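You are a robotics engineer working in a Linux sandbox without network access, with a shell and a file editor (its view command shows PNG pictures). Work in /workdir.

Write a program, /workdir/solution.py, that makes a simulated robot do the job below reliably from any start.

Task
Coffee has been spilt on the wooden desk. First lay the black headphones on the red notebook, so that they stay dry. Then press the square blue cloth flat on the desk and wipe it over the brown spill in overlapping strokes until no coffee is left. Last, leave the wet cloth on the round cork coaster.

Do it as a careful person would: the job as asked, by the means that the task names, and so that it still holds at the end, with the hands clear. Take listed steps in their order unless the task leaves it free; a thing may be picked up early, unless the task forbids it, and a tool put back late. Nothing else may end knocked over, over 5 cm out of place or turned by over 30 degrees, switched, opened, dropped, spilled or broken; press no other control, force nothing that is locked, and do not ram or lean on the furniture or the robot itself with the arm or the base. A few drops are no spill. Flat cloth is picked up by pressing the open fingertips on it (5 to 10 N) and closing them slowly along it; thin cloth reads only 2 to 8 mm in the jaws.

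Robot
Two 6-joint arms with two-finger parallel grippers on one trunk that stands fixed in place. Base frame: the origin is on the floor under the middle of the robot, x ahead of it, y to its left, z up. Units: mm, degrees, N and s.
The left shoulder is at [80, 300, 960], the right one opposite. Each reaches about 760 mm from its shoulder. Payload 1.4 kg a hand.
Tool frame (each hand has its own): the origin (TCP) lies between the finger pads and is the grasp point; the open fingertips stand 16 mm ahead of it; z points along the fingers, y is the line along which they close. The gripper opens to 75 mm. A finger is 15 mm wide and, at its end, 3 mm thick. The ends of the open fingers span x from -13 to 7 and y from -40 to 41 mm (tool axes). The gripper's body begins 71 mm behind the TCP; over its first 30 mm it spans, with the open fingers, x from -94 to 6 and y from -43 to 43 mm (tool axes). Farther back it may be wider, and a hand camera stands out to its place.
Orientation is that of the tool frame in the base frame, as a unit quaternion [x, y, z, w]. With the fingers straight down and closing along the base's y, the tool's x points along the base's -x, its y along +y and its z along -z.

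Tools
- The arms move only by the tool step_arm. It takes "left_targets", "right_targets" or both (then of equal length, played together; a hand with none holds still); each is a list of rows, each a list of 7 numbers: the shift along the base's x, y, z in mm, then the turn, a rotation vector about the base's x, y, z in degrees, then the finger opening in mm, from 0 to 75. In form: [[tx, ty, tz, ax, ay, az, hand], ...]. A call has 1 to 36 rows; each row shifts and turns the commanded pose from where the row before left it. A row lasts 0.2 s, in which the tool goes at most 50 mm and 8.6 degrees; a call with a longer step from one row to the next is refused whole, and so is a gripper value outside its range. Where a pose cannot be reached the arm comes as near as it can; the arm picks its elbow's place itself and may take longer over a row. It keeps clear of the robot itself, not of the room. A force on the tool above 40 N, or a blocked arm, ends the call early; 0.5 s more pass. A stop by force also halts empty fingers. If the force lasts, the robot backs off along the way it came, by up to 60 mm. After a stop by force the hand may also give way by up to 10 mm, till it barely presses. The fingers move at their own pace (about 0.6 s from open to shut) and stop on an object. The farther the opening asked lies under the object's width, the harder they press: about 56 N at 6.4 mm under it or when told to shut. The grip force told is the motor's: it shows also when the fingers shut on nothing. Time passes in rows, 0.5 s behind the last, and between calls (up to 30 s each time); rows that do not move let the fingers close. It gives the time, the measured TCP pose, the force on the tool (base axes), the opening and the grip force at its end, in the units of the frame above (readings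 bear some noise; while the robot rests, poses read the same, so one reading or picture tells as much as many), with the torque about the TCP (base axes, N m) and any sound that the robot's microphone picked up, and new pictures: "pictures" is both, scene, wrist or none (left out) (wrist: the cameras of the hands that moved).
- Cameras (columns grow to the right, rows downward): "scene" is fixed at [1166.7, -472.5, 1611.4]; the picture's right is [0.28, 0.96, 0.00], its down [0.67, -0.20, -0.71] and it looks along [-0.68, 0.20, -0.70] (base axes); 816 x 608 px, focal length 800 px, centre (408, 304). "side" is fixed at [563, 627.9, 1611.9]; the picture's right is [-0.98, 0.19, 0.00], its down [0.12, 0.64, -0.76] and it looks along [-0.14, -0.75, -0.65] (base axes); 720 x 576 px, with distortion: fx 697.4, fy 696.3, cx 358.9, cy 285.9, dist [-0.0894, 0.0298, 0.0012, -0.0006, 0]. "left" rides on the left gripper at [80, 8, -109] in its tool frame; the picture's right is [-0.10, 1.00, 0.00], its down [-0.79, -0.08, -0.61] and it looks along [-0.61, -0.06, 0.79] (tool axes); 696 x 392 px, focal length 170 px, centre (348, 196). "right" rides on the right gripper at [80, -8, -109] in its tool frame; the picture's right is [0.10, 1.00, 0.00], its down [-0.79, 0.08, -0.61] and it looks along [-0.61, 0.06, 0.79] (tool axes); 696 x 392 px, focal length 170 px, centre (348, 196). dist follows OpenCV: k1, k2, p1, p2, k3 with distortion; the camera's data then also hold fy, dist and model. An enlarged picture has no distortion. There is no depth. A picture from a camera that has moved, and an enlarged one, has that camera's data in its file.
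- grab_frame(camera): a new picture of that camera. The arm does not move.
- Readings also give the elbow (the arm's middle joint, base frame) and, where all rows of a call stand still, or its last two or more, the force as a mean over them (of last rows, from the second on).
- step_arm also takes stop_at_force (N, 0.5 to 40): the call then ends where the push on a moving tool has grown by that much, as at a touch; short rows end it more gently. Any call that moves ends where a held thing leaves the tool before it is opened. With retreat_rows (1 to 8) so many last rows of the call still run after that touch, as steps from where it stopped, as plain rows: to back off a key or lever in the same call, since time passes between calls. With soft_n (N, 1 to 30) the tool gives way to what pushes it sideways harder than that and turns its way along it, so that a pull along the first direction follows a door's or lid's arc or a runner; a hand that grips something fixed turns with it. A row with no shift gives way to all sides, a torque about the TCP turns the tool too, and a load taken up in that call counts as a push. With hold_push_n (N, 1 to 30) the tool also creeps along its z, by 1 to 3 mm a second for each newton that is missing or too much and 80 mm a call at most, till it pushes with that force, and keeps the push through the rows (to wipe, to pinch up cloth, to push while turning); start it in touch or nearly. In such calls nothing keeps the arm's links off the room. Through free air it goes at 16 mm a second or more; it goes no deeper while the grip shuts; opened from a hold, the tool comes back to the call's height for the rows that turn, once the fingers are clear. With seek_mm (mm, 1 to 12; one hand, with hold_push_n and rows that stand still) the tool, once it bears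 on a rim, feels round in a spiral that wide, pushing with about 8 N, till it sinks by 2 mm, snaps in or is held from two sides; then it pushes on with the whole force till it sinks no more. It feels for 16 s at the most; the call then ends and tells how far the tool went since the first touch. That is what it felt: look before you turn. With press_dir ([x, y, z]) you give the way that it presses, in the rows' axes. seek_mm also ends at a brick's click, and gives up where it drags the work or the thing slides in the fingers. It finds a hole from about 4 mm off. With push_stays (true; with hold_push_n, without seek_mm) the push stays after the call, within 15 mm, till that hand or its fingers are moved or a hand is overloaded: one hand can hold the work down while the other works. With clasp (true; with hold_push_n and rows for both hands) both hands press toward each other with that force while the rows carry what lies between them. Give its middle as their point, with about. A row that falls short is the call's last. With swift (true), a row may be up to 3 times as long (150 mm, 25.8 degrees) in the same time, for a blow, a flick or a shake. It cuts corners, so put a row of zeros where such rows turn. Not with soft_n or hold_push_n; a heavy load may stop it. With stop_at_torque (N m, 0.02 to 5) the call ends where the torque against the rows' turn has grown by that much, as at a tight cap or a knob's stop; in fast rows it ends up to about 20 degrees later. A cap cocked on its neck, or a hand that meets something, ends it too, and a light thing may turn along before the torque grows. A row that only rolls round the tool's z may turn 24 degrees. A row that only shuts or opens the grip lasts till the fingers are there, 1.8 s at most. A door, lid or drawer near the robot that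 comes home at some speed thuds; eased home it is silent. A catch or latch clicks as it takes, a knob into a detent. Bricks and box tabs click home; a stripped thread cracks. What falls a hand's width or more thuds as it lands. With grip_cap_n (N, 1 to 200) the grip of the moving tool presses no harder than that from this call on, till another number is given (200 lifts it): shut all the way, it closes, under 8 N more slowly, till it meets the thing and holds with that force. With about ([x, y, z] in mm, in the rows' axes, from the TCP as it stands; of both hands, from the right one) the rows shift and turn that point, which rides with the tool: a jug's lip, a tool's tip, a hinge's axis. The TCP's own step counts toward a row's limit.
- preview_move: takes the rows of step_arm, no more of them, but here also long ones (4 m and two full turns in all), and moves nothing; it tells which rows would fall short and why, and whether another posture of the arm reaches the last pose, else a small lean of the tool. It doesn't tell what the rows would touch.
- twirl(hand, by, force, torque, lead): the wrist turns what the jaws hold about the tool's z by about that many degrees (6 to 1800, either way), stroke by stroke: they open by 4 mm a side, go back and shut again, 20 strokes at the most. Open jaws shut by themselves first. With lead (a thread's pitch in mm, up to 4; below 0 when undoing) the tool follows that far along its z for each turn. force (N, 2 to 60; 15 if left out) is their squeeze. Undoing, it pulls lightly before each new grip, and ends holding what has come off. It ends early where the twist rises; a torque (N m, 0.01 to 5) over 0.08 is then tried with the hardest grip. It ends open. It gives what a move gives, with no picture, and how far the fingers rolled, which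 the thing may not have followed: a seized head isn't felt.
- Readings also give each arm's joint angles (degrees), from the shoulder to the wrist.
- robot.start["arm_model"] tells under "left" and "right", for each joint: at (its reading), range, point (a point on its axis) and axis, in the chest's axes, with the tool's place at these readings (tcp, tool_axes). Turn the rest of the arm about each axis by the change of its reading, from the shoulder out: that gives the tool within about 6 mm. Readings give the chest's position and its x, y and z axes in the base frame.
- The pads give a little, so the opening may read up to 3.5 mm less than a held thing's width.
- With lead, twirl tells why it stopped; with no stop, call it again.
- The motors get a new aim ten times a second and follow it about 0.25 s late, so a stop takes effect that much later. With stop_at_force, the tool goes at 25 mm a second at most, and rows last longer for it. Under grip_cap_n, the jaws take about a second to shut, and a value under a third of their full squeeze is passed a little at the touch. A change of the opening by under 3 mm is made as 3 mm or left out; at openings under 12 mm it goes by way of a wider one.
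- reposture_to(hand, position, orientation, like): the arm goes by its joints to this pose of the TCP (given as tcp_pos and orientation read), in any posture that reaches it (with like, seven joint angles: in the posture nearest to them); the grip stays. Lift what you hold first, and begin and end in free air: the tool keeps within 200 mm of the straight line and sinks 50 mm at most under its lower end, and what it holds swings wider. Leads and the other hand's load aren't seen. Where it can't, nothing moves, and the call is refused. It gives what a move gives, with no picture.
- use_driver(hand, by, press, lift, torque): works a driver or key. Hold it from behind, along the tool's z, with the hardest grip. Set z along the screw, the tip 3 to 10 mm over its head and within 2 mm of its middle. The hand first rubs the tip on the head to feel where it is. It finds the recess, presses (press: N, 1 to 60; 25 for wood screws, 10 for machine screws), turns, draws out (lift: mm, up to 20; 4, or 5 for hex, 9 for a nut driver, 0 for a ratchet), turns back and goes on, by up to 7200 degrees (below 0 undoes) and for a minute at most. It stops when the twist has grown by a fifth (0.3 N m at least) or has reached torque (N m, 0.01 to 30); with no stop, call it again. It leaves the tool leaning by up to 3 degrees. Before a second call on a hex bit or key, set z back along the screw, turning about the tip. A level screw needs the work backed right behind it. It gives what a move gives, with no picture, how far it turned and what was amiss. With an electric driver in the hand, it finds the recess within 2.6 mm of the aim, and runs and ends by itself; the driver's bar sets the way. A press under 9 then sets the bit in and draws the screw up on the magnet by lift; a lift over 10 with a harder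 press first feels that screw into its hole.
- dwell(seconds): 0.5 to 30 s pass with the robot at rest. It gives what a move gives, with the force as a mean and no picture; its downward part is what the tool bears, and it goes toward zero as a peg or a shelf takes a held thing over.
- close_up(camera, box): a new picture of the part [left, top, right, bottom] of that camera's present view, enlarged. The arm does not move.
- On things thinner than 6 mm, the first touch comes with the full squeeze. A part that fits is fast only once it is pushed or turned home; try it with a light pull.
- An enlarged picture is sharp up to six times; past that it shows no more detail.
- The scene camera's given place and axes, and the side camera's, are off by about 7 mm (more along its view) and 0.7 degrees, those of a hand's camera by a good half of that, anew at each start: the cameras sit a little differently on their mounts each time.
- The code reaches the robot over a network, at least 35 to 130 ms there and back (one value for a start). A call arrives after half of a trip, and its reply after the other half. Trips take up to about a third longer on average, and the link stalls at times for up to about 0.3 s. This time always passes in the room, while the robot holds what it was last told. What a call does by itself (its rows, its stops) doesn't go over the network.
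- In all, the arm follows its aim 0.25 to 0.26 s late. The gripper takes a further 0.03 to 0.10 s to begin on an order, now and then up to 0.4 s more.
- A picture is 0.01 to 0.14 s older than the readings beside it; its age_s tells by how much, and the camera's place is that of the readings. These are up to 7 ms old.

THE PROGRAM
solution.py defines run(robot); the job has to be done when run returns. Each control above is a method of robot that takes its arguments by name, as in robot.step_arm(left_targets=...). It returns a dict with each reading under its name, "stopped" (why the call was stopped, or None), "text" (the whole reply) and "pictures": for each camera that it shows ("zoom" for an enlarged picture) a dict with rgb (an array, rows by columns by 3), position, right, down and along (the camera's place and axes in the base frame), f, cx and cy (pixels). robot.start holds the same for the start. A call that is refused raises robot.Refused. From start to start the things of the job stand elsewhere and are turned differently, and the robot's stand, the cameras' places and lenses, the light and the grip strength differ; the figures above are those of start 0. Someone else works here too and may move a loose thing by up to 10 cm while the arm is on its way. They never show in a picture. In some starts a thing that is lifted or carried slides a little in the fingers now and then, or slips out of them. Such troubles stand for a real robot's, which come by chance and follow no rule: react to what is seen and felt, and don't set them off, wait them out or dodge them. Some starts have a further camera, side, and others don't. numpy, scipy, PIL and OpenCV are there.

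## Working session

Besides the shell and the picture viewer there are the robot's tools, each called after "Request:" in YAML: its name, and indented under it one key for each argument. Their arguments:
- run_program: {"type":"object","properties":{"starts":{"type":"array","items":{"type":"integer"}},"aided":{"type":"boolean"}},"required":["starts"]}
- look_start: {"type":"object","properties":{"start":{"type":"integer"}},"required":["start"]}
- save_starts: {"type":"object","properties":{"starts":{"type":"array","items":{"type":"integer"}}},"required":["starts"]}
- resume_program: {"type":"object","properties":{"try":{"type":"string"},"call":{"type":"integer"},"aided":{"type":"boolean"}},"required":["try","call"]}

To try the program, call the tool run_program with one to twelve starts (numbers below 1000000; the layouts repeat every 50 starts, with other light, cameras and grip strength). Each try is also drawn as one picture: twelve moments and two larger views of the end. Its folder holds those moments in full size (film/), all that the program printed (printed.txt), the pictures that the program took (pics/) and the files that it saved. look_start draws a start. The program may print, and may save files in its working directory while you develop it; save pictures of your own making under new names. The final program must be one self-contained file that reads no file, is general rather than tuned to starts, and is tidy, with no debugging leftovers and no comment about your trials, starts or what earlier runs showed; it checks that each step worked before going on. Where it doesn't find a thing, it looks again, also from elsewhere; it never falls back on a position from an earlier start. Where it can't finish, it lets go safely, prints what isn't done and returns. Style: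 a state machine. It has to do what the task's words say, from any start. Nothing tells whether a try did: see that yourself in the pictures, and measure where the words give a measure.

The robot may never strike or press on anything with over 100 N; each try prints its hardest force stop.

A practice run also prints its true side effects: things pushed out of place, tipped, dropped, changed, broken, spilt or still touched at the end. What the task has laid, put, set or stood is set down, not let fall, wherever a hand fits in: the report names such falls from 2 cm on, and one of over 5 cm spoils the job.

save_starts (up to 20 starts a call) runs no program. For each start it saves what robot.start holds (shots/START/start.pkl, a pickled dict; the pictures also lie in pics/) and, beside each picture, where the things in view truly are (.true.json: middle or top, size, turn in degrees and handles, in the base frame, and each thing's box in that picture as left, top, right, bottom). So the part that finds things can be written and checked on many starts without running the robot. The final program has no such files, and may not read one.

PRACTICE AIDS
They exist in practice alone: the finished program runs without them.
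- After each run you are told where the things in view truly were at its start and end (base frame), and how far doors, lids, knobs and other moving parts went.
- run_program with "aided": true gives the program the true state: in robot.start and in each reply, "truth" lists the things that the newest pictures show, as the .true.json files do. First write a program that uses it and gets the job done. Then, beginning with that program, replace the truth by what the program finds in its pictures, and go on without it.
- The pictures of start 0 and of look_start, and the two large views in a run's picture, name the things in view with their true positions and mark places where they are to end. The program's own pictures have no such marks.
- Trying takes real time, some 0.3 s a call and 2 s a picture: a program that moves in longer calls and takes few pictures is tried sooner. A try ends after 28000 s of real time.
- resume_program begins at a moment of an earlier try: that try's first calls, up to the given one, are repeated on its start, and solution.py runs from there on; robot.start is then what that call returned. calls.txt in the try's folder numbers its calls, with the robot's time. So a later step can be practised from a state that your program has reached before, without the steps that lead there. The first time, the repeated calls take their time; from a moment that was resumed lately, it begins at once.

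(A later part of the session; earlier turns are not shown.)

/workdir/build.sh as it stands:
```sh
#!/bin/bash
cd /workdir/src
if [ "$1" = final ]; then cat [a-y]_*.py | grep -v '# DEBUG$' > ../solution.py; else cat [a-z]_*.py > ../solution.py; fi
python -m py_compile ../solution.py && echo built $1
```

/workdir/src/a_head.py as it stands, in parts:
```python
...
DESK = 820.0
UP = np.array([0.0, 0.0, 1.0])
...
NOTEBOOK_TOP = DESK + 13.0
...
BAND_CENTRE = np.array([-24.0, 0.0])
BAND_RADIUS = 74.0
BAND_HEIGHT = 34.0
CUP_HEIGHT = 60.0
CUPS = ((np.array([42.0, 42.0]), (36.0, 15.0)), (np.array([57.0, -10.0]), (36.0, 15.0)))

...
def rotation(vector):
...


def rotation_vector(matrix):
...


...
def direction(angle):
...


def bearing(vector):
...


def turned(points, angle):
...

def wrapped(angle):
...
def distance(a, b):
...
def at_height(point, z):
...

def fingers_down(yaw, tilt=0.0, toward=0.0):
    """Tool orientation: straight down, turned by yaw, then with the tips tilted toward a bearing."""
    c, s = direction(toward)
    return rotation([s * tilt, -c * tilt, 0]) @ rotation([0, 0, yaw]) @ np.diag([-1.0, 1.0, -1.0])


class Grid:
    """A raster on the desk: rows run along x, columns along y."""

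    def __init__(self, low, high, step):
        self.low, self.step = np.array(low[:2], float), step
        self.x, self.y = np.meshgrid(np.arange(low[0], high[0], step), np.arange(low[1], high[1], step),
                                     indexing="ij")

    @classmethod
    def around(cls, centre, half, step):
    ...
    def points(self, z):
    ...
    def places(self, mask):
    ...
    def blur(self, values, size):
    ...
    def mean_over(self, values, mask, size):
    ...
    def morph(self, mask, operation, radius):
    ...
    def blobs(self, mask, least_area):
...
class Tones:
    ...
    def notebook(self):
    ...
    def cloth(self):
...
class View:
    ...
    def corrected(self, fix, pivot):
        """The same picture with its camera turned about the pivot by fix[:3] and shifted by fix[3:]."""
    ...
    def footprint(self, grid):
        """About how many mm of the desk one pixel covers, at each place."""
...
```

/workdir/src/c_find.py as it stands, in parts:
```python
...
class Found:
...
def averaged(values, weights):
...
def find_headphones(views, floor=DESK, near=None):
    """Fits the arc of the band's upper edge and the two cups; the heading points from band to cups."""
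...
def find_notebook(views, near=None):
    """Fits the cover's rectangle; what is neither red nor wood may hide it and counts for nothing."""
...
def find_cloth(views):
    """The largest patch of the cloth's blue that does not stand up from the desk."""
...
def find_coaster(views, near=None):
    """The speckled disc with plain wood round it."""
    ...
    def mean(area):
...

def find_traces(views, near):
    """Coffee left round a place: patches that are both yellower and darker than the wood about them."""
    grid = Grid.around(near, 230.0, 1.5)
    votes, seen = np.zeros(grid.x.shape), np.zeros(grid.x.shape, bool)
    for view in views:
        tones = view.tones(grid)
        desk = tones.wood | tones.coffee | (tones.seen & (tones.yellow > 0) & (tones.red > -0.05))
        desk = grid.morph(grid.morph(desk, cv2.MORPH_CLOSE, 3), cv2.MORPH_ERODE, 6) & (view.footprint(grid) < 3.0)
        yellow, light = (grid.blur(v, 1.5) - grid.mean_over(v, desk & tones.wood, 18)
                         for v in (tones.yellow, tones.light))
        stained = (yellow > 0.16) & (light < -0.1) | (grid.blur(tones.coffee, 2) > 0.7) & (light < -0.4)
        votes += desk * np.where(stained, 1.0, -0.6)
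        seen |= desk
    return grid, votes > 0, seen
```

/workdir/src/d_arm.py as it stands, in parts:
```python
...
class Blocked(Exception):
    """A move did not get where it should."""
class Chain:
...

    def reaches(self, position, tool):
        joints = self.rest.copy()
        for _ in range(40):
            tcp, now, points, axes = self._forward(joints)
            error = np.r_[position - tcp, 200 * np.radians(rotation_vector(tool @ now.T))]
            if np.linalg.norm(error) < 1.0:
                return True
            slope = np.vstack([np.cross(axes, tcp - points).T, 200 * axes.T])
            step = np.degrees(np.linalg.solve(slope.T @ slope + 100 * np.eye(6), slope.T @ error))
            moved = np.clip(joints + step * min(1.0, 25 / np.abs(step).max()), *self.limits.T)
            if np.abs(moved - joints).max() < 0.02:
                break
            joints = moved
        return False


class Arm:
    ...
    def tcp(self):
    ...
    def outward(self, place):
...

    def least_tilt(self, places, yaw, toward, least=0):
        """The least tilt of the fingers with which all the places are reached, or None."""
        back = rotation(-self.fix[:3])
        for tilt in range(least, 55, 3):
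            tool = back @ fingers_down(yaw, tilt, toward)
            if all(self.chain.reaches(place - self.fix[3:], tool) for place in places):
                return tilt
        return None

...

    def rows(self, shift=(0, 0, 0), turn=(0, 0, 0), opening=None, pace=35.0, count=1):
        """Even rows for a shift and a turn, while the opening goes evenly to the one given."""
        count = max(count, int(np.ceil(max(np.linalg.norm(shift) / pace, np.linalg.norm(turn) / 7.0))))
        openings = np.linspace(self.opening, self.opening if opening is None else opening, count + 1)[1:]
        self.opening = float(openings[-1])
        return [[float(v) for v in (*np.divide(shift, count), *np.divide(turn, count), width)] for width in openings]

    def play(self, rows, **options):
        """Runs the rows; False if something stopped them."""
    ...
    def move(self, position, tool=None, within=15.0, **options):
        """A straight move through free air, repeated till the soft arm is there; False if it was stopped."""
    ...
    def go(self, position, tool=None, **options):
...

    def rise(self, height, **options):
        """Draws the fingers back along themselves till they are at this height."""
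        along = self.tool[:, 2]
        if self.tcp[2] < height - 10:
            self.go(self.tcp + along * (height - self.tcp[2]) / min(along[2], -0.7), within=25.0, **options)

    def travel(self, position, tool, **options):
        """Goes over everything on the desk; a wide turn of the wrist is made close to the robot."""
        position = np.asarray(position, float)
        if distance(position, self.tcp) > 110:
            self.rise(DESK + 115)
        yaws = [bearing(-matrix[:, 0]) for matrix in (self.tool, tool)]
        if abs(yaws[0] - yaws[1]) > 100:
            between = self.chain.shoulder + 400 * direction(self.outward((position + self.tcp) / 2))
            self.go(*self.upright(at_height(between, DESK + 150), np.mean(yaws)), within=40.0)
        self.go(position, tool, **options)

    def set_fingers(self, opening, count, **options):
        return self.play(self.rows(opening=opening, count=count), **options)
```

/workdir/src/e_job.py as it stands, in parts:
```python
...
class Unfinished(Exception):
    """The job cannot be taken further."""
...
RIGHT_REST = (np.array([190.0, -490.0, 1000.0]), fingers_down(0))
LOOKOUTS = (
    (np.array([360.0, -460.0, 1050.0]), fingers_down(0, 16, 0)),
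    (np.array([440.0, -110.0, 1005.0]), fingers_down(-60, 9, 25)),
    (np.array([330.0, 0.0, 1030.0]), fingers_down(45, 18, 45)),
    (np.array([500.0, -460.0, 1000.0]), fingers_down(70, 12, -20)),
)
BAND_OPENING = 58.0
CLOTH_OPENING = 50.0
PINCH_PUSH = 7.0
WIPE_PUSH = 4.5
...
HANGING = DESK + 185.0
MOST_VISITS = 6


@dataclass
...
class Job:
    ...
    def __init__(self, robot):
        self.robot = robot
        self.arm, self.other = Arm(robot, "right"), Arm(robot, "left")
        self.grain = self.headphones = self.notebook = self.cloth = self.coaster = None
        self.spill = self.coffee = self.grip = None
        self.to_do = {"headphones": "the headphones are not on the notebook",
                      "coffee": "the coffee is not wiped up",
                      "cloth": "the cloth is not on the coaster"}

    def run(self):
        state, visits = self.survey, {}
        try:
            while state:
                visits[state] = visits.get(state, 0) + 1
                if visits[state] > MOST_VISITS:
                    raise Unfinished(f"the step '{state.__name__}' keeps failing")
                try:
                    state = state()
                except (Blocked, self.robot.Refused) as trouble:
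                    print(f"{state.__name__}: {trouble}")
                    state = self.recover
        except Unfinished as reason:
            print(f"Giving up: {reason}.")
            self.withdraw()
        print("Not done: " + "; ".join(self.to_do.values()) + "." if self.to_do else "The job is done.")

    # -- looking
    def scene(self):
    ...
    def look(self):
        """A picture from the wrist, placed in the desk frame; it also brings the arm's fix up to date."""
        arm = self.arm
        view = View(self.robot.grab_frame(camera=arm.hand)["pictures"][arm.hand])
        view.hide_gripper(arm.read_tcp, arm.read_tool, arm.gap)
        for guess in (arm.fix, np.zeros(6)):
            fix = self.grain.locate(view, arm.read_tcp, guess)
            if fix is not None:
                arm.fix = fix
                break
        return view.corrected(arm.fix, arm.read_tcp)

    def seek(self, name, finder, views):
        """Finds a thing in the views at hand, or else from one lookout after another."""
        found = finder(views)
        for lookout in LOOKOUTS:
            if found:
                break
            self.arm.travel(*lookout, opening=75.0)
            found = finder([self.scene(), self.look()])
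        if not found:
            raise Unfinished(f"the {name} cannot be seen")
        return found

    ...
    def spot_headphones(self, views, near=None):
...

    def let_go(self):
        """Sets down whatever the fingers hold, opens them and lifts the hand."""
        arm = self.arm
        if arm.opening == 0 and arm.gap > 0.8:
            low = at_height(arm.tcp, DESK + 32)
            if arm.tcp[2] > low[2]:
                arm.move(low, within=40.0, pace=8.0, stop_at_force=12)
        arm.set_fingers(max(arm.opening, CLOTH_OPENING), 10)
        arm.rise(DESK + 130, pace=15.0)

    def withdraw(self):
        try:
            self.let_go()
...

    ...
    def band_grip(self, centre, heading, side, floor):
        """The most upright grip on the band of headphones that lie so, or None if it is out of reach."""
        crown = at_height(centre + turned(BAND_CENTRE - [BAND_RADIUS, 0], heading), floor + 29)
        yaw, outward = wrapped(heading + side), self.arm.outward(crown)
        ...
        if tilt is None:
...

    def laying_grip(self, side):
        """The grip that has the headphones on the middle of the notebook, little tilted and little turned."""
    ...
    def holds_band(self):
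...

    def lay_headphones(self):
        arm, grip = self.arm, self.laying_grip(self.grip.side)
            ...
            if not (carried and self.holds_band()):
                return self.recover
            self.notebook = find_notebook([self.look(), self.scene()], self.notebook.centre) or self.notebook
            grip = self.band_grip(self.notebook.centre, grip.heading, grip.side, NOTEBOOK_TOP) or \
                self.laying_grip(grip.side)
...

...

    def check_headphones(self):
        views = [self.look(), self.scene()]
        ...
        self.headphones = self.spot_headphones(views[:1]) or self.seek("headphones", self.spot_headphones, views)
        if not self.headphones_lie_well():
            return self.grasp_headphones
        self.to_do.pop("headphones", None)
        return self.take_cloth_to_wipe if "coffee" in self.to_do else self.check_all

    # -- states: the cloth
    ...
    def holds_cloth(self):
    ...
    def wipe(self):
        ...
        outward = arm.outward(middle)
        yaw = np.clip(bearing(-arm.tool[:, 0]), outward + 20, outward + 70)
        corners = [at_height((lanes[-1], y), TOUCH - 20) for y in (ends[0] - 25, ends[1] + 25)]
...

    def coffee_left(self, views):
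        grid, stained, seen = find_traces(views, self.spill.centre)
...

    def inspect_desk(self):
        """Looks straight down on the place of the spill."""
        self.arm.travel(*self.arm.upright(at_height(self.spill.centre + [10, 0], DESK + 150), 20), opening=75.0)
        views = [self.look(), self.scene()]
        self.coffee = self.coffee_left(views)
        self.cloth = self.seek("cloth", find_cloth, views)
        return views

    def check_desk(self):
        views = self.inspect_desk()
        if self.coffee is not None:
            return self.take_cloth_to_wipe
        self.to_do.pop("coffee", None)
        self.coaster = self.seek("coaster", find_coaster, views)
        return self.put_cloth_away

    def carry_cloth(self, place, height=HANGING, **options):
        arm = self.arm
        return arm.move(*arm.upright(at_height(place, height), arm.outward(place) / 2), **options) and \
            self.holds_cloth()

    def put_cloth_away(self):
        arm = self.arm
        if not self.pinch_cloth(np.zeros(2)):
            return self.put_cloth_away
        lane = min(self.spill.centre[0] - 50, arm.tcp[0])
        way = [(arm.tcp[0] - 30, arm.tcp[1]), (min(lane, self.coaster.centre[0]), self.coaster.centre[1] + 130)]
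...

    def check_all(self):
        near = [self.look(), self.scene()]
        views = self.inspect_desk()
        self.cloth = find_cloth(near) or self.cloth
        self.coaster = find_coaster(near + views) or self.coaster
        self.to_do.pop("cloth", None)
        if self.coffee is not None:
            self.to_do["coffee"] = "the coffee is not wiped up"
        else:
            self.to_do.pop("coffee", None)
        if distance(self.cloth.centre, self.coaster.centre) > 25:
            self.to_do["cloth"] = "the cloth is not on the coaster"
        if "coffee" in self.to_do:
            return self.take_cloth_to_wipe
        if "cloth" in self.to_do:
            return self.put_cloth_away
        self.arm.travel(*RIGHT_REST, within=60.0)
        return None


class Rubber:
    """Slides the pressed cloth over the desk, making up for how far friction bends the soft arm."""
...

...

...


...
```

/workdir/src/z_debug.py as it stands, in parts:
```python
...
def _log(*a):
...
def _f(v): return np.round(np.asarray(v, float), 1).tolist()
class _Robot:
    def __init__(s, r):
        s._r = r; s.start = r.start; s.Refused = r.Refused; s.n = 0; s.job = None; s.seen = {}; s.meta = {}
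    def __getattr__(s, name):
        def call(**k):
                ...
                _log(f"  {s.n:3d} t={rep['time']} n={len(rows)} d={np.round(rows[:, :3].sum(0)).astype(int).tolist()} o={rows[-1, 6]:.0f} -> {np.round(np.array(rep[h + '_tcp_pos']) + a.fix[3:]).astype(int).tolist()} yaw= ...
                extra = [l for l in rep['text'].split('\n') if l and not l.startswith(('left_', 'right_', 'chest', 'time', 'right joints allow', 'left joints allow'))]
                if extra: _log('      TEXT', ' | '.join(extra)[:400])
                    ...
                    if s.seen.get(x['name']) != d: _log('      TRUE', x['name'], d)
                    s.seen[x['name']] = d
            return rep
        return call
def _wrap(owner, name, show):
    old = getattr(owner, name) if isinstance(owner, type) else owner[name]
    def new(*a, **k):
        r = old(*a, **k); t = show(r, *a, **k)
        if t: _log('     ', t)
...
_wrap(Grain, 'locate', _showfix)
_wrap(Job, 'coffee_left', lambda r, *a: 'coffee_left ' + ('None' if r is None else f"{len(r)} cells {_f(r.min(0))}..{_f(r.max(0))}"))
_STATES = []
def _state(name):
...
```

View /workdir/out/a.png

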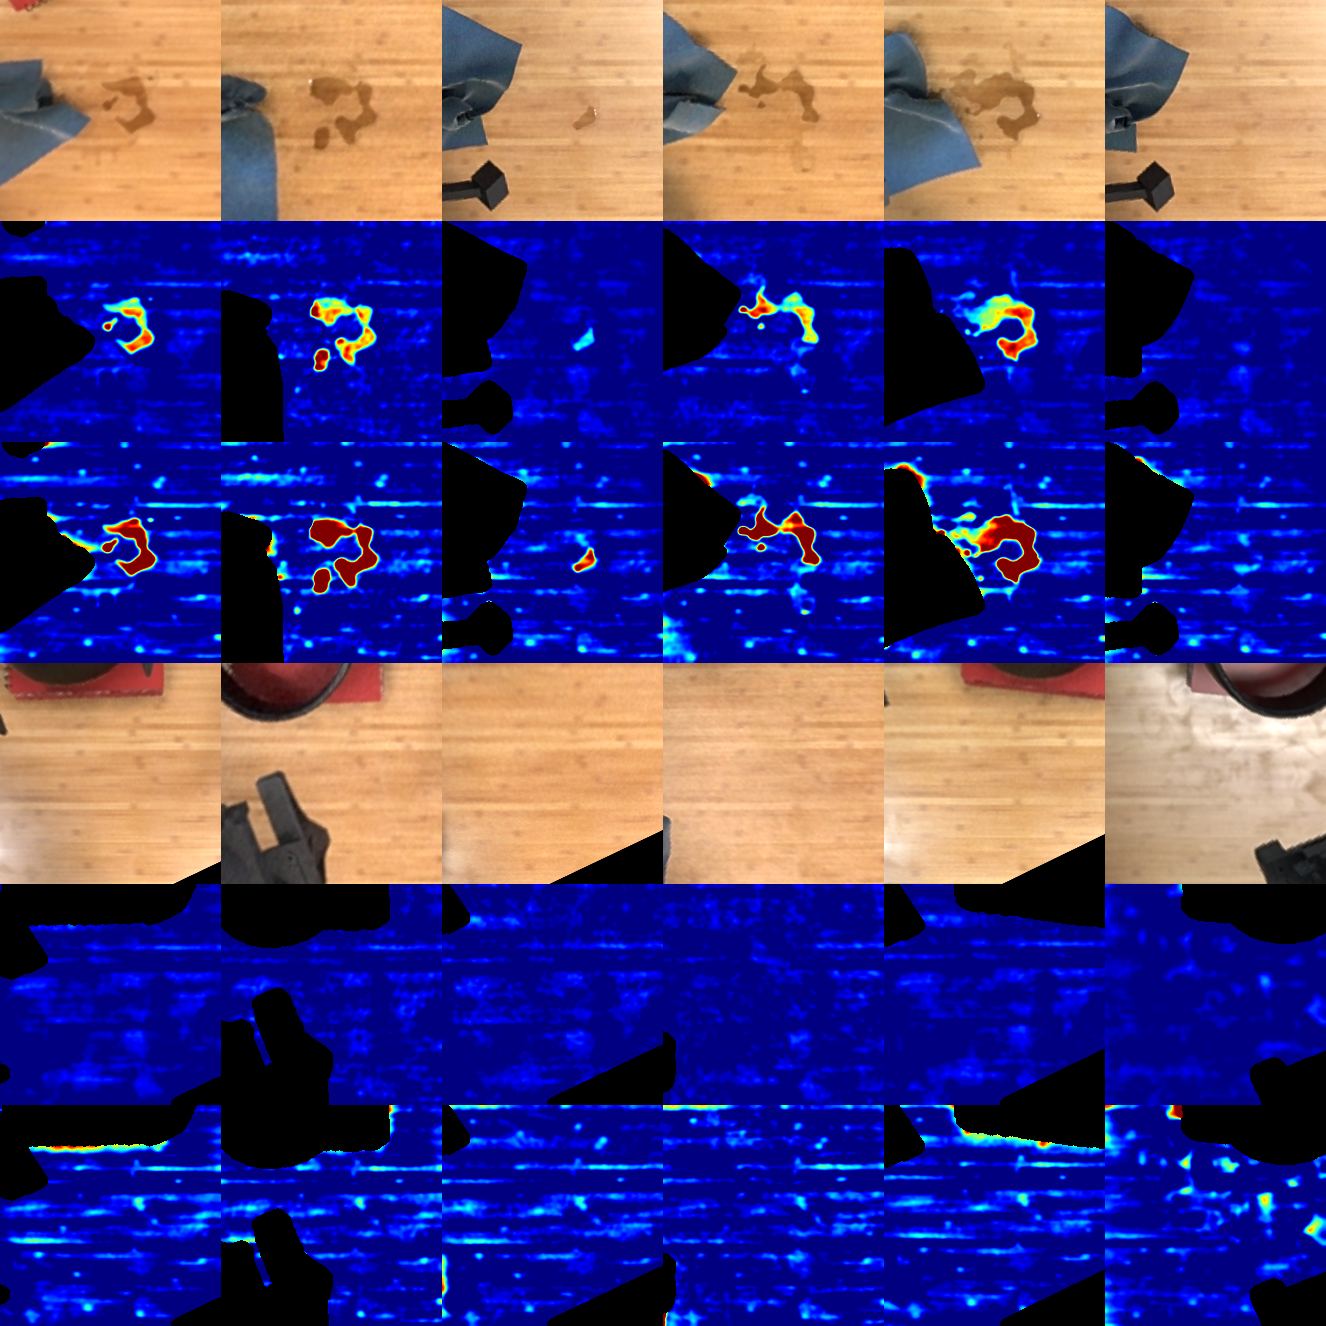

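```bash
cd /workdir/src; python - <<'E'
import re
def sub(f,a,b,cnt=1):
    s=open(f).read(); assert s.count(a)>=1,(f,a); open(f,'w').write(s.replace(a,b) if cnt==0 else s.replace(a,b,cnt))
def between(f,a,b,new):
    s=open(f).read(); i=s.index(a); j=s.index(b,i) if b else len(s); open(f,'w').write(s[:i]+new+s[j:])
between('c_find.py','def find_traces',None,'''def find_traces(views, spill):
    """Coffee left where the spill was wiped: places both yellower and darker than the wood about them.

    The score is the share of the spill's place that was seen.
    """
    grid = Grid.around(spill.centre, 170.0, 1.5)
    stains, weights = [], []
    for view in views:
        tones = view.tones(grid)
        desk = tones.wood | (tones.seen & (tones.yellow > 0) & (tones.red > -0.05))
        desk = grid.morph(grid.morph(desk, cv2.MORPH_CLOSE, 3), cv2.MORPH_ERODE, 6) & (view.footprint(grid) < 3.0)
        yellow, light = (grid.blur(v, 1.5) - grid.mean_over(v, desk & tones.wood, 18)
                         for v in (tones.yellow, tones.light))
        stains.append(np.clip(np.minimum(yellow / 0.08, -light / 0.18), 0, 3))
        weights.append(1.0 * desk)
    offset = np.abs(np.stack([grid.x, grid.y], -1) - spill.centre)
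    extent = np.abs(spill.points - spill.centre).max(0)
    wiped = np.linalg.norm(offset / (extent + [30, 60]), axis=-1) < 1
    patches = grid.blobs(wiped & (averaged(stains, weights) > 1), 25)
    seen = (sum(weights) > 0)[np.linalg.norm(offset / extent, axis=-1) < 1].mean()
    return Found(spill.centre, score=seen, points=grid.places(np.any(patches, 0)) if patches else None)
''')
between('d_arm.py','    def least_tilt','    def rows','''    def reaches(self, position, tool):
        return self.chain.reaches(position - self.fix[3:], rotation(-self.fix[:3]) @ tool)

    def least_tilt(self, places, yaw, toward, least=0):
        """The least tilt of the fingers with which all the places are reached, or None."""
        return next((tilt for tilt in range(least, 55, 3)
                     if all(self.reaches(place, fingers_down(yaw, tilt, toward)) for place in places)), None)

    def eased(self, position, tool):
        """The orientation with the fingers tilted outward as far as reaching the position needs."""
        leaning = (leaned(tool, tilt, self.outward(position)) for tilt in range(0, 55, 3))
        return next((lean for lean in leaning if self.reaches(position, lean)), tool)

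''')
between('d_arm.py','    def rise',None,'''    def rise(self, height, **options):
        """Draws the fingers back along themselves till they are at this height."""
        along = self.tool[:, 2]
        if self.tcp[2] < height - 10:
            position = self.tcp + along * (height - self.tcp[2]) / min(along[2], -0.7)
            self.go(position, self.eased(position, self.tool), within=25.0, **options)

    def travel(self, position, tool, **options):
        """Goes over everything on the desk; a wide turn of the wrist is made close to the robot."""
        if distance(position, self.tcp) > 110:
            self.rise(DESK + 115)
        yaws = [yaw_of(matrix) for matrix in (self.tool, tool)]
        if abs(yaws[0] - yaws[1]) > 100:
            between = at_height(self.chain.shoulder + 400 * direction(self.outward((position + self.tcp) / 2)),
                                DESK + 150)
            self.go(between, self.eased(between, fingers_down(np.mean(yaws))), within=40.0)
        self.go(position, self.eased(position, tool), **options)

    def set_fingers(self, opening, count, squeeze=200, **options):
        return self.play(self.rows(opening=opening, count=count), grip_cap_n=squeeze, **options)
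''')
between('a_head.py','def fingers_down','class Grid','''def leaned(tool, tilt, toward):
    """The tool orientation with the fingertips tilted toward a bearing."""
    c, s = direction(toward)
    return rotation([s * tilt, -c * tilt, 0]) @ tool


def fingers_down(yaw, tilt=0.0, toward=0.0):
    return leaned(rotation([0, 0, yaw]) @ np.diag([-1.0, 1.0, -1.0]), tilt, toward)


def yaw_of(tool):
    return bearing(-tool[:, 0])


''')
sub('a_head.py','BAND_HEIGHT = 34.0\n','BAND_HEIGHT = 34.0\nCROWN = BAND_CENTRE - [BAND_RADIUS, 0.0]\n')
f='e_job.py'
sub(f,'BAND_OPENING = 58.0\n','BAND_OPENING = 58.0\nBAND_GRIP_HEIGHT = 29.0\n')
sub(f,'MOST_VISITS = 6\n','MOST_VISITS = 6\nMOST_WIPES = 3\n')
sub(f,'        self.spill = self.coffee = self.grip = None\n','        self.spill = self.coffee = self.grip = None\n        self.wipes = 0\n')
between(f,'        found = finder(views)\n','        if not found:\n            raise Unfinished(f"the {name}','''        found = finder(views)
        for position, tool in LOOKOUTS:
            if not found and distance(position, self.arm.tcp) > 50:
                self.arm.travel(position, tool, opening=75.0)
                found = finder([self.scene(), self.look()])
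''')
between(f,'    def let_go','    def withdraw','''    def release(self):
        """Opens the fingers and lifts the hand; held headphones first sink slowly in a weakening grip."""
        arm = self.arm
        if self.holds_band():
            for squeeze in (10, 7, 5):
                arm.set_fingers(0.0, 2, squeeze)
            arm.set_fingers(24.0, 1, squeeze)
        arm.set_fingers(max(arm.opening, 45.0), 6)
        arm.rise(DESK + 135, pace=13.0)

    def let_go(self):
        """Sets down whatever the fingers hold and releases it."""
        arm = self.arm
        if self.holds_cloth() and arm.tcp[2] > DESK + 32:
            arm.move(at_height(arm.tcp, DESK + 32), within=40.0, pace=8.0, stop_at_force=12)
        self.release()

''')
sub(f,"turned(BAND_CENTRE - [BAND_RADIUS, 0], heading), floor + 29)","turned(CROWN, heading), floor + BAND_GRIP_HEIGHT)")
between(f,'    def lay_headphones','    def check_headphones','''    def held_offset(self, views):
        """How far the middle of the held headphones lies from where a grip square on the crown would have it."""
        arm, yaw = self.arm, yaw_of(self.arm.tool)
        heading = yaw - self.grip.side
        expected = arm.tcp[:2] - turned(CROWN, heading)
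        level = np.r_[rotation_vector(fingers_down(yaw) @ arm.tool.T), 0, 0, DESK + BAND_GRIP_HEIGHT - arm.tcp[2]]
        found = find_headphones([view.corrected(level, arm.tcp) for view in views], DESK, expected)
        if found and abs(wrapped(found.heading - heading)) < 35 and distance(found.centre, expected) < 45:
            return found.centre - expected
        return np.zeros(2)

    def lay_headphones(self):
        arm, grip = self.arm, self.laying_grip(self.grip.side)
        if grip is None:
            raise Blocked("the notebook is out of reach")
        lift = UP * (18.0 if min(grip.tilt, self.grip.tilt) > 8 else 28.0)
        carried = arm.move(at_height(self.grip.position, grip.position[2]) + lift, self.grip.tool, within=9.0, pace=8.0)
        for _ in range(4):
            carried = carried and arm.move(grip.position + lift, grip.tool, within=9.0, pace=16.0)
            if not (carried and self.holds_band()):
                return self.recover
            views = [self.look(), self.scene()]
            self.notebook = find_notebook(views, self.notebook.centre) or self.notebook
            aim = self.notebook.centre - self.held_offset(views)
            grip = self.band_grip(aim, grip.heading, grip.side, NOTEBOOK_TOP) or self.laying_grip(grip.side)
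            if grip is None:
                raise Blocked("the notebook is out of reach")
            if distance(grip.position, arm.tcp) < 25:
                break
        arm.move(grip.position - 2 * UP, grip.tool, within=6.0, pace=4.0, stop_at_force=16)
        self.release()
        return self.check_headphones

    def headphones_lie_well(self, slack=0.0):
        """Their middle is near the notebook's, and both cups stand on the cover."""
        found, outline = self.headphones, self.notebook.points.astype(np.float32)
        feet = [found.centre + turned(middle, found.heading) for middle, _ in CUPS]
        return distance(found.centre, self.notebook.centre) < 32 + slack and \\
            all(cv2.pointPolygonTest(outline, tuple(map(float, foot)), True) > 3 - slack for foot in feet)

''')
sub(f,"yaw = np.clip(bearing(-arm.tool[:, 0]),","yaw = np.clip(yaw_of(arm.tool),")
sub(f,"        arm = self.arm\n        low, high = np.percentile","        arm = self.arm\n        self.wipes += 1\n        low, high = np.percentile")
between(f,'    def coffee_left','    def put_cloth_away','''    def inspect_desk(self):
        """Looks down on the place of the spill, from farther back if it is hidden, and notes the coffee left."""
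        for offset, yaw in (((10, 0), 20), ((-40, -30), -20)):
            self.arm.travel(at_height(self.spill.centre + offset, DESK + 150), fingers_down(yaw), opening=75.0)
            views = [self.look(), self.scene()]
            traces = find_traces(views, self.spill)
            if traces.score > 0.75:
                break
        self.coffee = traces.points if traces.score > 0.5 else self.spill.points
        self.note("coffee", self.coffee is None)
        self.cloth = self.seek("cloth", find_cloth, views)
        return views

    def check_desk(self):
        views = self.inspect_desk()
        if "coffee" in self.to_do and self.wipes < MOST_WIPES:
            return self.take_cloth_to_wipe
        self.coaster = self.seek("coaster", find_coaster, views)
        return self.put_cloth_away

    def carry_cloth(self, place, height=HANGING, **options):
        arm, position = self.arm, at_height(place, height)
        tool = arm.eased(position, fingers_down(arm.outward(place) / 2))
        return arm.move(position, tool, **options) and self.holds_cloth()

''')
between(f,'    def check_all','class Rubber','''    def check_all(self):
        near = [self.look(), self.scene()]
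        views = self.inspect_desk()
        self.cloth = find_cloth(near) or self.cloth
        self.coaster = find_coaster(near + views) or self.coaster
        self.note("cloth", distance(self.cloth.centre, self.coaster.centre) < 25)
        self.notebook = find_notebook(views, self.notebook.centre) or self.notebook
        self.headphones = self.spot_headphones(views, self.notebook.centre) or self.headphones
        self.note("headphones", self.headphones_lie_well(slack=15.0))
        if "headphones" in self.to_do:
            return self.grasp_headphones
        if "coffee" in self.to_do and self.wipes < MOST_WIPES:
            return self.take_cloth_to_wipe
        if "cloth" in self.to_do:
            return self.put_cloth_away
        self.arm.travel(*RIGHT_REST, within=60.0)
        return None


''')
between(f,'        self.to_do = {"head','\n    def run','        self.to_do = set(GOALS)\n')
sub(f,'MOST_WIPES = 3\n','''MOST_WIPES = 3
GOALS = {"headphones": "the headphones are not on the notebook",
         "coffee": "the coffee is not wiped up",
         "cloth": "the cloth is not on the coaster"}
''')
sub(f,'''        print("Not done: " + "; ".join(self.to_do.values()) + "." if self.to_do else "The job is done.")
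''','''        undone = "; ".join(words for goal, words in GOALS.items() if goal in self.to_do)
        print(f"Not done: {undone}." if undone else "The job is done.")

    def note(self, goal, reached):
        (self.to_do.discard if reached else self.to_do.add)(goal)
''')
sub(f,'''        if not self.headphones_lie_well():
            return self.grasp_headphones
        self.to_do.pop("headphones", None)
        return self.take_cloth_to_wipe if "coffee" in self.to_do else self.check_all
''','''        self.note("headphones", self.headphones_lie_well())
        if "headphones" in self.to_do:
            return self.grasp_headphones
        return self.check_all if self.wipes else self.take_cloth_to_wipe
''')
sub(f,'''            return self.recover
        self.let_go()
        return self.check_all''','''            return self.recover
        self.release()
        return self.check_all''')
z='z_debug.py'
between(z,"_wrap(Job, 'coffee_left'","_STATES = []",'''_wrap(globals(), 'find_traces', lambda r, *a: f'traces seen={r.score:.2f} ' + ('None' if r.points is None else f"{len(r.points)} cells {_f(r.points.min(0))}..{_f(r.points.max(0))}"))
_wrap(Job, 'held_offset', lambda r, *a: f'held_offset {_f(r)}')
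''')
sub(z,"""                    s.seen[x['name']] = d
""","""                    s.seen[x['name']] = d
                elif 'centre' in x:
                    known = s.other.setdefault(x['name'], [])
                    if not any(np.linalg.norm(np.subtract(x['centre'], c)) < 4 for c in known):
                        if known and s.n > 12: _log('      OTHER', x['name'], x['centre'], 'nearest', min(known, key=lambda c: np.linalg.norm(np.subtract(x['centre'], c))))
                        known.append(x['centre'])
""")
sub(z,"s.seen = {};","s.seen = {}; s.other = {};")
sub(z,"not l.startswith(('left_',","not l.startswith(('stops so far', 'left_',")
E
cd ..; ./build.sh; grep -n "upright\|coffee_left" src/*.py
```

```text
built
src/e_job.py:162:        """The most upright grip on the band of headphones that lie so, or None if it is out of reach."""
```

Request:
run_program:
  starts: [0,1,3,8,10,14,18,20]
  aided: true

```text
start 0: the program ran to its end; ended at 323 s after 266 calls; force stops 0; side effects: none; picture: runs/012_start0/film.png
truly, at the start (base frame, mm): headphones middle [721.0, -445.0, 862.0], turned -90.0 degrees; notebook middle [651.0, -230.0, 826.0], turned 101.0 degrees; cleaning cloth middle [423.0, 98.0, 821.0], its own corners [[313.0, 198.0, 821.0], [326.0, -9.0, 821.0], [525.0, 1.0, 821.0], [512.0, 208.0, 822.0]], 100% lying open; coaster middle [505.0, -412.0, 823.0], turned -52.0 degrees; usb stick middle [586.0, 215.0, 824.0], turned -78.0 degrees; usb stick middle [581.0, 170.0, 824.0], turned -90.0 degrees; memory card middle [585.0, 100.0, 825.0], turned -96.0 degrees; memory card middle [585.0, 60.0, 825.0], turned -89.0 degrees; card tray middle [585.0, 60.0, 825.0], turned -90.0 degrees; pen middle [655.0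, 150.0, 825.0], turned -83.0 degrees; spare windscreen middle [705.0, 260.0, 868.0], turned -90.0 degrees; memory card middle [585.0, 20.0, 825.0], turned -82.0 degrees
truly, at the end (base frame, mm): headphones middle [721.0, -445.0, 862.0], turned -90.0 degrees; notebook middle [651.0, -230.0, 826.0], turned 101.0 degrees; cleaning cloth middle [423.0, 98.0, 821.0], its own corners [[313.0, 198.0, 821.0], [326.0, -9.0, 821.0], [525.0, 1.0, 821.0], [512.0, 208.0, 822.0]], 100% lying open; coaster middle [505.0, -412.0, 823.0], turned -52.0 degrees
truly, parts that move: microphone turns from 0 (shut) to 25 (open) degrees: 0 at the start, 0 to 0 on the way, 0 at the end; ctrl key slides from 0 (shut) to 2 (open) mm: -0 at the start, -0 to -0 on the way, -0 at the end; fn key slides from 0 (shut) to 2 (open) mm: -0 at the start, -0 to -0 on the way, -0 at the end; shift key slides from 0 (shut) to 2 (open) mm: -0 at the start, -0 to -0 on the way, -0 at the end; alt key slides from 0 (shut) to 2 (open) mm: -0 at the start, -0 to -0 on the way, -0 at the end; caps key slides from 0 (shut) to 2 (open) mm: -0 at the start, -0 to -0 on the way, -0 at the end; tab key slides from 0 (shut) to 2 (open) mm: -0 at the start, -0 to -0 on the way, -0 at the end; tick key slides from 0 (shut) to 2 (open) mm: -0 at the start, -0 to -0 on the way, -0 at the end
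Giving up: the step 'grasp_headphones' keeps failing.
Not done: the headphones are not on the notebook; the coffee is not wiped up; the cloth is not on the coaster.
survey grasp_hea check_hea grasp_hea check_hea grasp_hea check_hea grasp_hea check_hea grasp_hea check_hea grasp_hea check_hea

start 1: the program ran to its end; ended at 167 s after 88 calls; force stops 0; side effects: none; picture: runs/012_start1/film.png
truly, at the start (base frame, mm): headphones middle [721.0, -445.0, 862.0], turned -90.0 degrees; notebook middle [689.0, -161.0, 826.0], turned 4.0 degrees; cleaning cloth middle [423.0, 98.0, 821.0], its own corners [[313.0, 198.0, 821.0], [326.0, -9.0, 821.0], [525.0, 1.0, 821.0], [512.0, 208.0, 822.0]], 100% lying open; coaster middle [527.0, -488.0, 823.0], turned -125.0 degrees; usb stick middle [586.0, 215.0, 824.0], turned -78.0 degrees; usb stick middle [581.0, 170.0, 824.0], turned -90.0 degrees; memory card middle [585.0, 100.0, 825.0], turned -96.0 degrees; memory card middle [585.0, 60.0, 825.0], turned -89.0 degrees; card tray middle [585.0, 60.0, 825.0], turned -90.0 degrees; pen middle [655.0, 150.0, 825.0], turned -83.0 degrees; spare windscreen middle [705.0, 260.0, 868.0], turned -90.0 degrees; memory card middle [585.0, 20.0, 825.0], turned -82.0 degrees
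truly, at the end (base frame, mm): headphones middle [697.0, -148.0, 875.0], turned -115.0 degrees; notebook middle [689.0, -161.0, 826.0], turned 4.0 degrees; cleaning cloth middle [526.0, -480.0, 838.0], its own corners [[616.0, -463.0, 821.0], [530.0, -414.0, 821.0], [481.0, -462.0, 827.0], [568.0, -490.0, 827.0]], 28% lying open; coaster middle [527.0, -488.0, 823.0], turned -125.0 degrees
truly, parts that move: microphone turns from 0 (shut) to 25 (open) degrees: 0 at the start, 0 to 0 on the way, 0 at the end; ctrl key slides from 0 (shut) to 2 (open) mm: -0 at the start, -0 to -0 on the way, -0 at the end; fn key slides from 0 (shut) to 2 (open) mm: -0 at the start, -0 to -0 on the way, -0 at the end; shift key slides from 0 (shut) to 2 (open) mm: -0 at the start, -0 to -0 on the way, -0 at the end; alt key slides from 0 (shut) to 2 (open) mm: -0 at the start, -0 to -0 on the way, -0 at the end; caps key slides from 0 (shut) to 2 (open) mm: -0 at the start, -0 to -0 on the way, -0 at the end; tab key slides from 0 (shut) to 2 (open) mm: -0 at the start, -0 to -0 on the way, -0 at the end; tick key slides from 0 (shut) to 2 (open) mm: -0 at the start, -0 to -0 on the way, -0 at the end
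The job is done.
survey grasp_hea lay_headp check_hea take_clot wipe check_des put_cloth check_all

start 3: the program ran to its end; ended at 154 s after 82 calls; force stops 0; side effects: none; picture: runs/012_start3/film.png
truly, at the start (base frame, mm): headphones middle [721.0, -395.0, 862.0], turned -90.0 degrees; notebook middle [686.0, -125.0, 826.0], turned 85.0 degrees; cleaning cloth middle [423.0, 148.0, 821.0], its own corners [[313.0, 248.0, 821.0], [326.0, 41.0, 821.0], [525.0, 51.0, 821.0], [512.0, 258.0, 822.0]], 100% lying open; coaster middle [449.0, -310.0, 823.0], turned 99.0 degrees; usb stick middle [586.0, 265.0, 824.0], turned -78.0 degrees; usb stick middle [581.0, 220.0, 824.0], turned -90.0 degrees; memory card middle [585.0, 150.0, 825.0], turned -96.0 degrees; memory card middle [585.0, 110.0, 825.0], turned -89.0 degrees; card tray middle [585.0, 110.0, 825.0], turned -90.0 degrees; memory card middle [585.0, 70.0, 825.0], turned -82.0 degrees; pen middle [655.0, 200.0, 825.0], turned -83.0 degrees; foam windscreen middle [482.0, -735.0, 1249.0], turned -162.0 degrees; microphone middle [518.0, -736.0, 1200.0], turned to 0.0 degrees (shut 0.0, open 25.0); spare windscreen middle [705.0, 310.0, 868.0], turned -90.0 degrees
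truly, at the end (base frame, mm): headphones middle [697.0, -112.0, 875.0], turned -121.0 degrees; notebook middle [686.0, -125.0, 826.0], turned 85.0 degrees; cleaning cloth middle [443.0, -314.0, 837.0], its own corners [[534.0, -349.0, 823.0], [441.0, -278.0, 831.0], [422.0, -352.0, 827.0], [436.0, -287.0, 827.0]], 27% lying open; coaster middle [449.0, -310.0, 823.0], turned 99.0 degrees
truly, parts that move: microphone turns from 0 (shut) to 25 (open) degrees: 0 at the start, 0 to 0 on the way, 0 at the end; ctrl key slides from 0 (shut) to 2 (open) mm: -0 at the start, -0 to -0 on the way, -0 at the end; fn key slides from 0 (shut) to 2 (open) mm: -0 at the start, -0 to -0 on the way, -0 at the end; alt key slides from 0 (shut) to 2 (open) mm: -0 at the start, -0 to -0 on the way, -0 at the end; shift key slides from 0 (shut) to 2 (open) mm: -0 at the start, -0 to -0 on the way, -0 at the end; letter z key slides from 0 (shut) to 2 (open) mm: -0 at the start, -0 to -0 on the way, -0 at the end; caps key slides from 0 (shut) to 2 (open) mm: -0 at the start, -0 to -0 on the way, -0 at the end; letter x key slides from 0 (shut) to 2 (open) mm: -0 at the start, -0 to -0 on the way, -0 at the end
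The job is done.
survey grasp_hea lay_headp check_hea take_clot wipe check_des put_cloth check_all

start 8: the program ran to its end; ended at 148 s after 81 calls; force stops 0; side effects: none; picture: runs/012_start8/film.png
truly, at the start (base frame, mm): headphones middle [671.0, -495.0, 862.0], turned -90.0 degrees; notebook middle [609.0, -229.0, 826.0], turned 76.0 degrees; cleaning cloth middle [373.0, 48.0, 821.0], its own corners [[263.0, 148.0, 821.0], [276.0, -59.0, 821.0], [475.0, -48.0, 821.0], [462.0, 158.0, 822.0]], 100% lying open; coaster middle [284.0, -519.0, 823.0], turned -146.0 degrees; usb stick middle [535.0, 165.0, 824.0], turned -78.0 degrees; usb stick middle [531.0, 120.0, 824.0], turned -90.0 degrees; spare windscreen middle [655.0, 210.0, 868.0], turned -90.0 degrees; memory card middle [535.0, 50.0, 825.0], turned -96.0 degrees; pen middle [605.0, 100.0, 825.0], turned -83.0 degrees; memory card middle [535.0, 10.0, 825.0], turned -89.0 degrees; card tray middle [535.0, 10.0, 825.0], turned -90.0 degrees; rechargeable cell middle [675.0, 142.0, 831.0], turned -90.0 degrees; memory card middle [535.0, -30.0, 825.0], turned -82.0 degrees
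truly, at the end (base frame, mm): headphones middle [619.0, -220.0, 879.0], turned -109.0 degrees; notebook middle [609.0, -229.0, 826.0], turned 76.0 degrees; cleaning cloth middle [294.0, -537.0, 836.0], its own corners [[390.0, -486.0, 822.0], [233.0, -501.0, 823.0], [249.0, -519.0, 827.0], [280.0, -580.0, 831.0]], 38% lying open; coaster middle [284.0, -519.0, 823.0], turned -146.0 degrees
truly, parts that move: ctrl key slides from 0 (shut) to 2 (open) mm: -0 at the start, -0 to -0 on the way, -0 at the end; microphone turns from 0 (shut) to 25 (open) degrees: 0 at the start, 0 to 0 on the way, 0 at the end; fn key slides from 0 (shut) to 2 (open) mm: -0 at the start, -0 to -0 on the way, -0 at the end; shift key slides from 0 (shut) to 2 (open) mm: -0 at the start, -0 to -0 on the way, -0 at the end; caps key slides from 0 (shut) to 2 (open) mm: -0 at the start, -0 to -0 on the way, -0 at the end; alt key slides from 0 (shut) to 2 (open) mm: -0 at the start, -0 to -0 on the way, -0 at the end; letter z key slides from 0 (shut) to 2 (open) mm: -0 at the start, -0 to -0 on the way, -0 at the end; tab key slides from 0 (shut) to 2 (open) mm: -0 at the start, -0 to -0 on the way, -0 at the end
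The job is done.
survey grasp_hea lay_headp check_hea take_clot wipe check_des put_cloth check_all

start 10: the program ran to its end; ended at 166 s after 94 calls; force stops 0; side effects: none; picture: runs/012_start10/film.png
truly, at the start (base frame, mm): headphones middle [671.0, -445.0, 862.0], turned -90.0 degrees; notebook middle [592.0, -206.0, 826.0], turned -20.0 degrees; cleaning cloth middle [373.0, 98.0, 821.0], its own corners [[263.0, 198.0, 821.0], [276.0, -9.0, 821.0], [475.0, 1.0, 821.0], [462.0, 208.0, 822.0]], 100% lying open; coaster middle [292.0, -469.0, 823.0], turned 172.0 degrees; usb stick middle [536.0, 215.0, 824.0], turned -78.0 degrees; usb stick middle [531.0, 170.0, 824.0], turned -90.0 degrees; memory card middle [535.0, 100.0, 825.0], turned -96.0 degrees; spare windscreen middle [655.0, 260.0, 868.0], turned -90.0 degrees; memory card middle [535.0, 60.0, 825.0], turned -89.0 degrees; pen middle [605.0, 150.0, 825.0], turned -83.0 degrees; card tray middle [535.0, 60.0, 825.0], turned -90.0 degrees; memory card middle [535.0, 20.0, 825.0], turned -82.0 degrees; rechargeable cell middle [675.0, 192.0, 831.0], turned -90.0 degrees; rechargeable cell middle [675.0, 162.0, 831.0], turned -90.0 degrees; cell tray middle [675.0, 145.0, 827.0], turned -90.0 degrees; rechargeable cell middle [675.0, 132.0, 831.0], turned -90.0 degrees
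truly, at the end (base frame, mm): headphones middle [593.0, -185.0, 875.0], turned -102.0 degrees; notebook middle [592.0, -206.0, 826.0], turned -20.0 degrees; cleaning cloth middle [298.0, -476.0, 841.0], its own corners [[325.0, -458.0, 827.0], [276.0, -400.0, 821.0], [279.0, -496.0, 827.0], [341.0, -493.0, 822.0]], 27% lying open; coaster middle [292.0, -469.0, 823.0], turned 172.0 degrees
truly, parts that move: microphone turns from 0 (shut) to 25 (open) degrees: 0 at the start, 0 to 0 on the way, 0 at the end; ctrl key slides from 0 (shut) to 2 (open) mm: -0 at the start, -0 to -0 on the way, -0 at the end; fn key slides from 0 (shut) to 2 (open) mm: -0 at the start, -0 to -0 on the way, -0 at the end; shift key slides from 0 (shut) to 2 (open) mm: -0 at the start, -0 to -0 on the way, -0 at the end; alt key slides from 0 (shut) to 2 (open) mm: -0 at the start, -0 to -0 on the way, -0 at the end; caps key slides from 0 (shut) to 2 (open) mm: -0 at the start, -0 to -0 on the way, -0 at the end; letter z key slides from 0 (shut) to 2 (open) mm: -0 at the start, -0 to -0 on the way, -0 at the end; tab key slides from 0 (shut) to 2 (open) mm: -0 at the start, -0 to -0 on the way, -0 at the end
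The job is done.
survey grasp_hea lay_headp recover check_hea grasp_hea lay_headp check_hea take_clot wipe check_des put_cloth check_all

start 14: the program ran to its end; ended at 153 s after 83 calls; force stops 0; side effects: headphones was let fall 2 cm into its place; picture: runs/012_start14/film.png
truly, at the start (base frame, mm): headphones middle [671.0, -395.0, 862.0], turned -90.0 degrees; notebook middle [645.0, -109.0, 826.0], turned -89.0 degrees; cleaning cloth middle [373.0, 148.0, 821.0], its own corners [[263.0, 248.0, 821.0], [276.0, 41.0, 821.0], [475.0, 51.0, 821.0], [462.0, 258.0, 822.0]], 100% lying open; coaster middle [299.0, -512.0, 823.0], turned -110.0 degrees; usb stick middle [536.0, 265.0, 824.0], turned -78.0 degrees; usb stick middle [531.0, 220.0, 824.0], turned -90.0 degrees; memory card middle [535.0, 150.0, 825.0], turned -96.0 degrees; memory card middle [535.0, 110.0, 825.0], turned -89.0 degrees; card tray middle [535.0, 110.0, 825.0], turned -90.0 degrees; pen middle [605.0, 200.0, 825.0], turned -83.0 degrees; spare windscreen middle [655.0, 310.0, 868.0], turned -90.0 degrees; memory card middle [535.0, 70.0, 825.0], turned -82.0 degrees; rechargeable cell middle [675.0, 242.0, 831.0], turned -90.0 degrees; rechargeable cell middle [675.0, 212.0, 831.0], turned -90.0 degrees; rechargeable cell middle [675.0, 182.0, 831.0], turned -90.0 degrees; cell tray middle [675.0, 195.0, 827.0], turned -90.0 degrees
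truly, at the end (base frame, mm): headphones middle [634.0, -107.0, 875.0], turned -98.0 degrees; notebook middle [645.0, -109.0, 826.0], turned -89.0 degrees; cleaning cloth middle [302.0, -518.0, 836.0], its own corners [[378.0, -519.0, 823.0], [288.0, -477.0, 831.0], [237.0, -535.0, 821.0], [320.0, -552.0, 829.0]], 34% lying open; coaster middle [299.0, -512.0, 823.0], turned -110.0 degrees; microphone middle [468.0, -736.0, 1200.0], turned to 0.0 degrees (shut 0.0, open 25.0); foam windscreen middle [432.0, -735.0, 1249.0], turned -162.0 degrees; ctrl key middle [604.0, -605.0, 826.0], slid to -0.0 (shut 0.0, open 2.0); fn key middle [604.0, -626.0, 826.0], slid to -0.0 (shut 0.0, open 2.0); usb stick middle [536.0, 265.0, 824.0], turned -78.0 degrees
truly, parts that move: microphone turns from 0 (shut) to 25 (open) degrees: 0 at the start, 0 to 0 on the way, 0 at the end; ctrl key slides from 0 (shut) to 2 (open) mm: -0 at the start, -0 to -0 on the way, -0 at the end; fn key slides from 0 (shut) to 2 (open) mm: -0 at the start, -0 to -0 on the way, -0 at the end; shift key slides from 0 (shut) to 2 (open) mm: -0 at the start, -0 to -0 on the way, -0 at the end; alt key slides from 0 (shut) to 2 (open) mm: -0 at the start, -0 to -0 on the way, -0 at the end; caps key slides from 0 (shut) to 2 (open) mm: -0 at the start, -0 to -0 on the way, -0 at the end; letter z key slides from 0 (shut) to 2 (open) mm: -0 at the start, -0 to -0 on the way, -0 at the end; letter a key slides from 0 (shut) to 2 (open) mm: -0 at the start, -0 to -0 on the way, -0 at the end
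The job is done.
survey grasp_hea lay_headp check_hea take_clot wipe check_des put_cloth check_all

start 18: the program ran to its end; ended at 156 s after 86 calls; force stops 0; side effects: none; picture: runs/012_start18/film.png
truly, at the start (base frame, mm): headphones middle [721.0, -395.0, 862.0], turned -90.0 degrees; notebook middle [664.0, -105.0, 826.0], turned 40.0 degrees; cleaning cloth middle [423.0, 148.0, 821.0], its own corners [[313.0, 248.0, 821.0], [326.0, 41.0, 821.0], [525.0, 51.0, 821.0], [512.0, 258.0, 822.0]], 100% lying open; coaster middle [356.0, -341.0, 823.0], turned -122.0 degrees; memory card middle [585.0, 70.0, 825.0], turned -82.0 degrees; memory card middle [585.0, 110.0, 825.0], turned -89.0 degrees; card tray middle [585.0, 110.0, 825.0], turned -90.0 degrees; memory card middle [585.0, 150.0, 825.0], turned -96.0 degrees; usb stick middle [581.0, 220.0, 824.0], turned -90.0 degrees; foam windscreen middle [482.0, -735.0, 1249.0], turned -162.0 degrees; microphone middle [518.0, -736.0, 1200.0], turned to 0.0 degrees (shut 0.0, open 25.0); usb stick middle [586.0, 265.0, 824.0], turned -78.0 degrees
truly, at the end (base frame, mm): headphones middle [674.0, -94.0, 875.0], turned -110.0 degrees; notebook middle [664.0, -105.0, 826.0], turned 40.0 degrees; cleaning cloth middle [350.0, -331.0, 836.0], its own corners [[378.0, -257.0, 822.0], [321.0, -238.0, 821.0], [313.0, -378.0, 821.0], [397.0, -338.0, 827.0]], 36% lying open; coaster middle [356.0, -341.0, 823.0], turned -122.0 degrees
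truly, parts that move: microphone turns from 0 (shut) to 25 (open) degrees: 0 at the start, 0 to 0 on the way, 0 at the end; ctrl key slides from 0 (shut) to 2 (open) mm: -0 at the start, -0 to -0 on the way, -0 at the end; fn key slides from 0 (shut) to 2 (open) mm: -0 at the start, -0 to -0 on the way, -0 at the end; shift key slides from 0 (shut) to 2 (open) mm: -0 at the start, -0 to -0 on the way, -0 at the end; alt key slides from 0 (shut) to 2 (open) mm: -0 at the start, -0 to -0 on the way, -0 at the end; letter z key slides from 0 (shut) to 2 (open) mm: -0 at the start, -0 to -0 on the way, -0 at the end; caps key slides from 0 (shut) to 2 (open) mm: -0 at the start, -0 to -0 on the way, -0 at the end; letter x key slides from 0 (shut) to 2 (open) mm: -0 at the start, -0 to -0 on the way, -0 at the end
The job is done.
survey grasp_hea lay_headp check_hea take_clot wipe check_des put_cloth check_all

start 20: the program ran to its end; ended at 192 s after 112 calls; force stops 0; side effects: none; picture: runs/012_start20/film.png
truly, at the start (base frame, mm): headphones middle [721.0, -395.0, 862.0], turned -90.0 degrees; notebook middle [689.0, -145.0, 826.0], turned 119.0 degrees; cleaning cloth middle [423.0, 148.0, 821.0], its own corners [[313.0, 248.0, 821.0], [326.0, 41.0, 821.0], [525.0, 52.0, 821.0], [512.0, 258.0, 822.0]], 100% lying open; coaster middle [325.0, -442.0, 823.0], turned 74.0 degrees; memory card middle [585.0, 70.0, 825.0], turned -82.0 degrees; memory card middle [585.0, 110.0, 825.0], turned -89.0 degrees; card tray middle [585.0, 110.0, 825.0], turned -90.0 degrees; memory card middle [585.0, 150.0, 825.0], turned -96.0 degrees; usb stick middle [581.0, 220.0, 824.0], turned -90.0 degrees; usb stick middle [585.0, 265.0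, 824.0], turned -78.0 degrees
truly, at the end (base frame, mm): headphones middle [694.0, -133.0, 875.0], turned -93.0 degrees; notebook middle [689.0, -145.0, 826.0], turned 119.0 degrees; cleaning cloth middle [338.0, -454.0, 836.0], its own corners [[396.0, -465.0, 826.0], [325.0, -428.0, 832.0], [308.0, -447.0, 827.0], [331.0, -465.0, 828.0]], 28% lying open; coaster middle [325.0, -443.0, 823.0], turned 74.0 degrees
truly, parts that move: microphone turns from 0 (shut) to 25 (open) degrees: 0 at the start, 0 to 0 on the way, 0 at the end; ctrl key slides from 0 (shut) to 2 (open) mm: -0 at the start, -0 to -0 on the way, -0 at the end; fn key slides from 0 (shut) to 2 (open) mm: -0 at the start, -0 to -0 on the way, -0 at the end; shift key slides from 0 (shut) to 2 (open) mm: -0 at the start, -0 to -0 on the way, -0 at the end; alt key slides from 0 (shut) to 2 (open) mm: -0 at the start, -0 to -0 on the way, -0 at the end; letter z key slides from 0 (shut) to 2 (open) mm: -0 at the start, -0 to -0 on the way, -0 at the end; caps key slides from 0 (shut) to 2 (open) mm: -0 at the start, -0 to -0 on the way, -0 at the end; letter x key slides from 0 (shut) to 2 (open) mm: -0 at the start, -0 to -0 on the way, -0 at the end
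The job is done.
survey grasp_hea lay_headp check_hea take_clot wipe check_des put_cloth check_all put_cloth check_all
```

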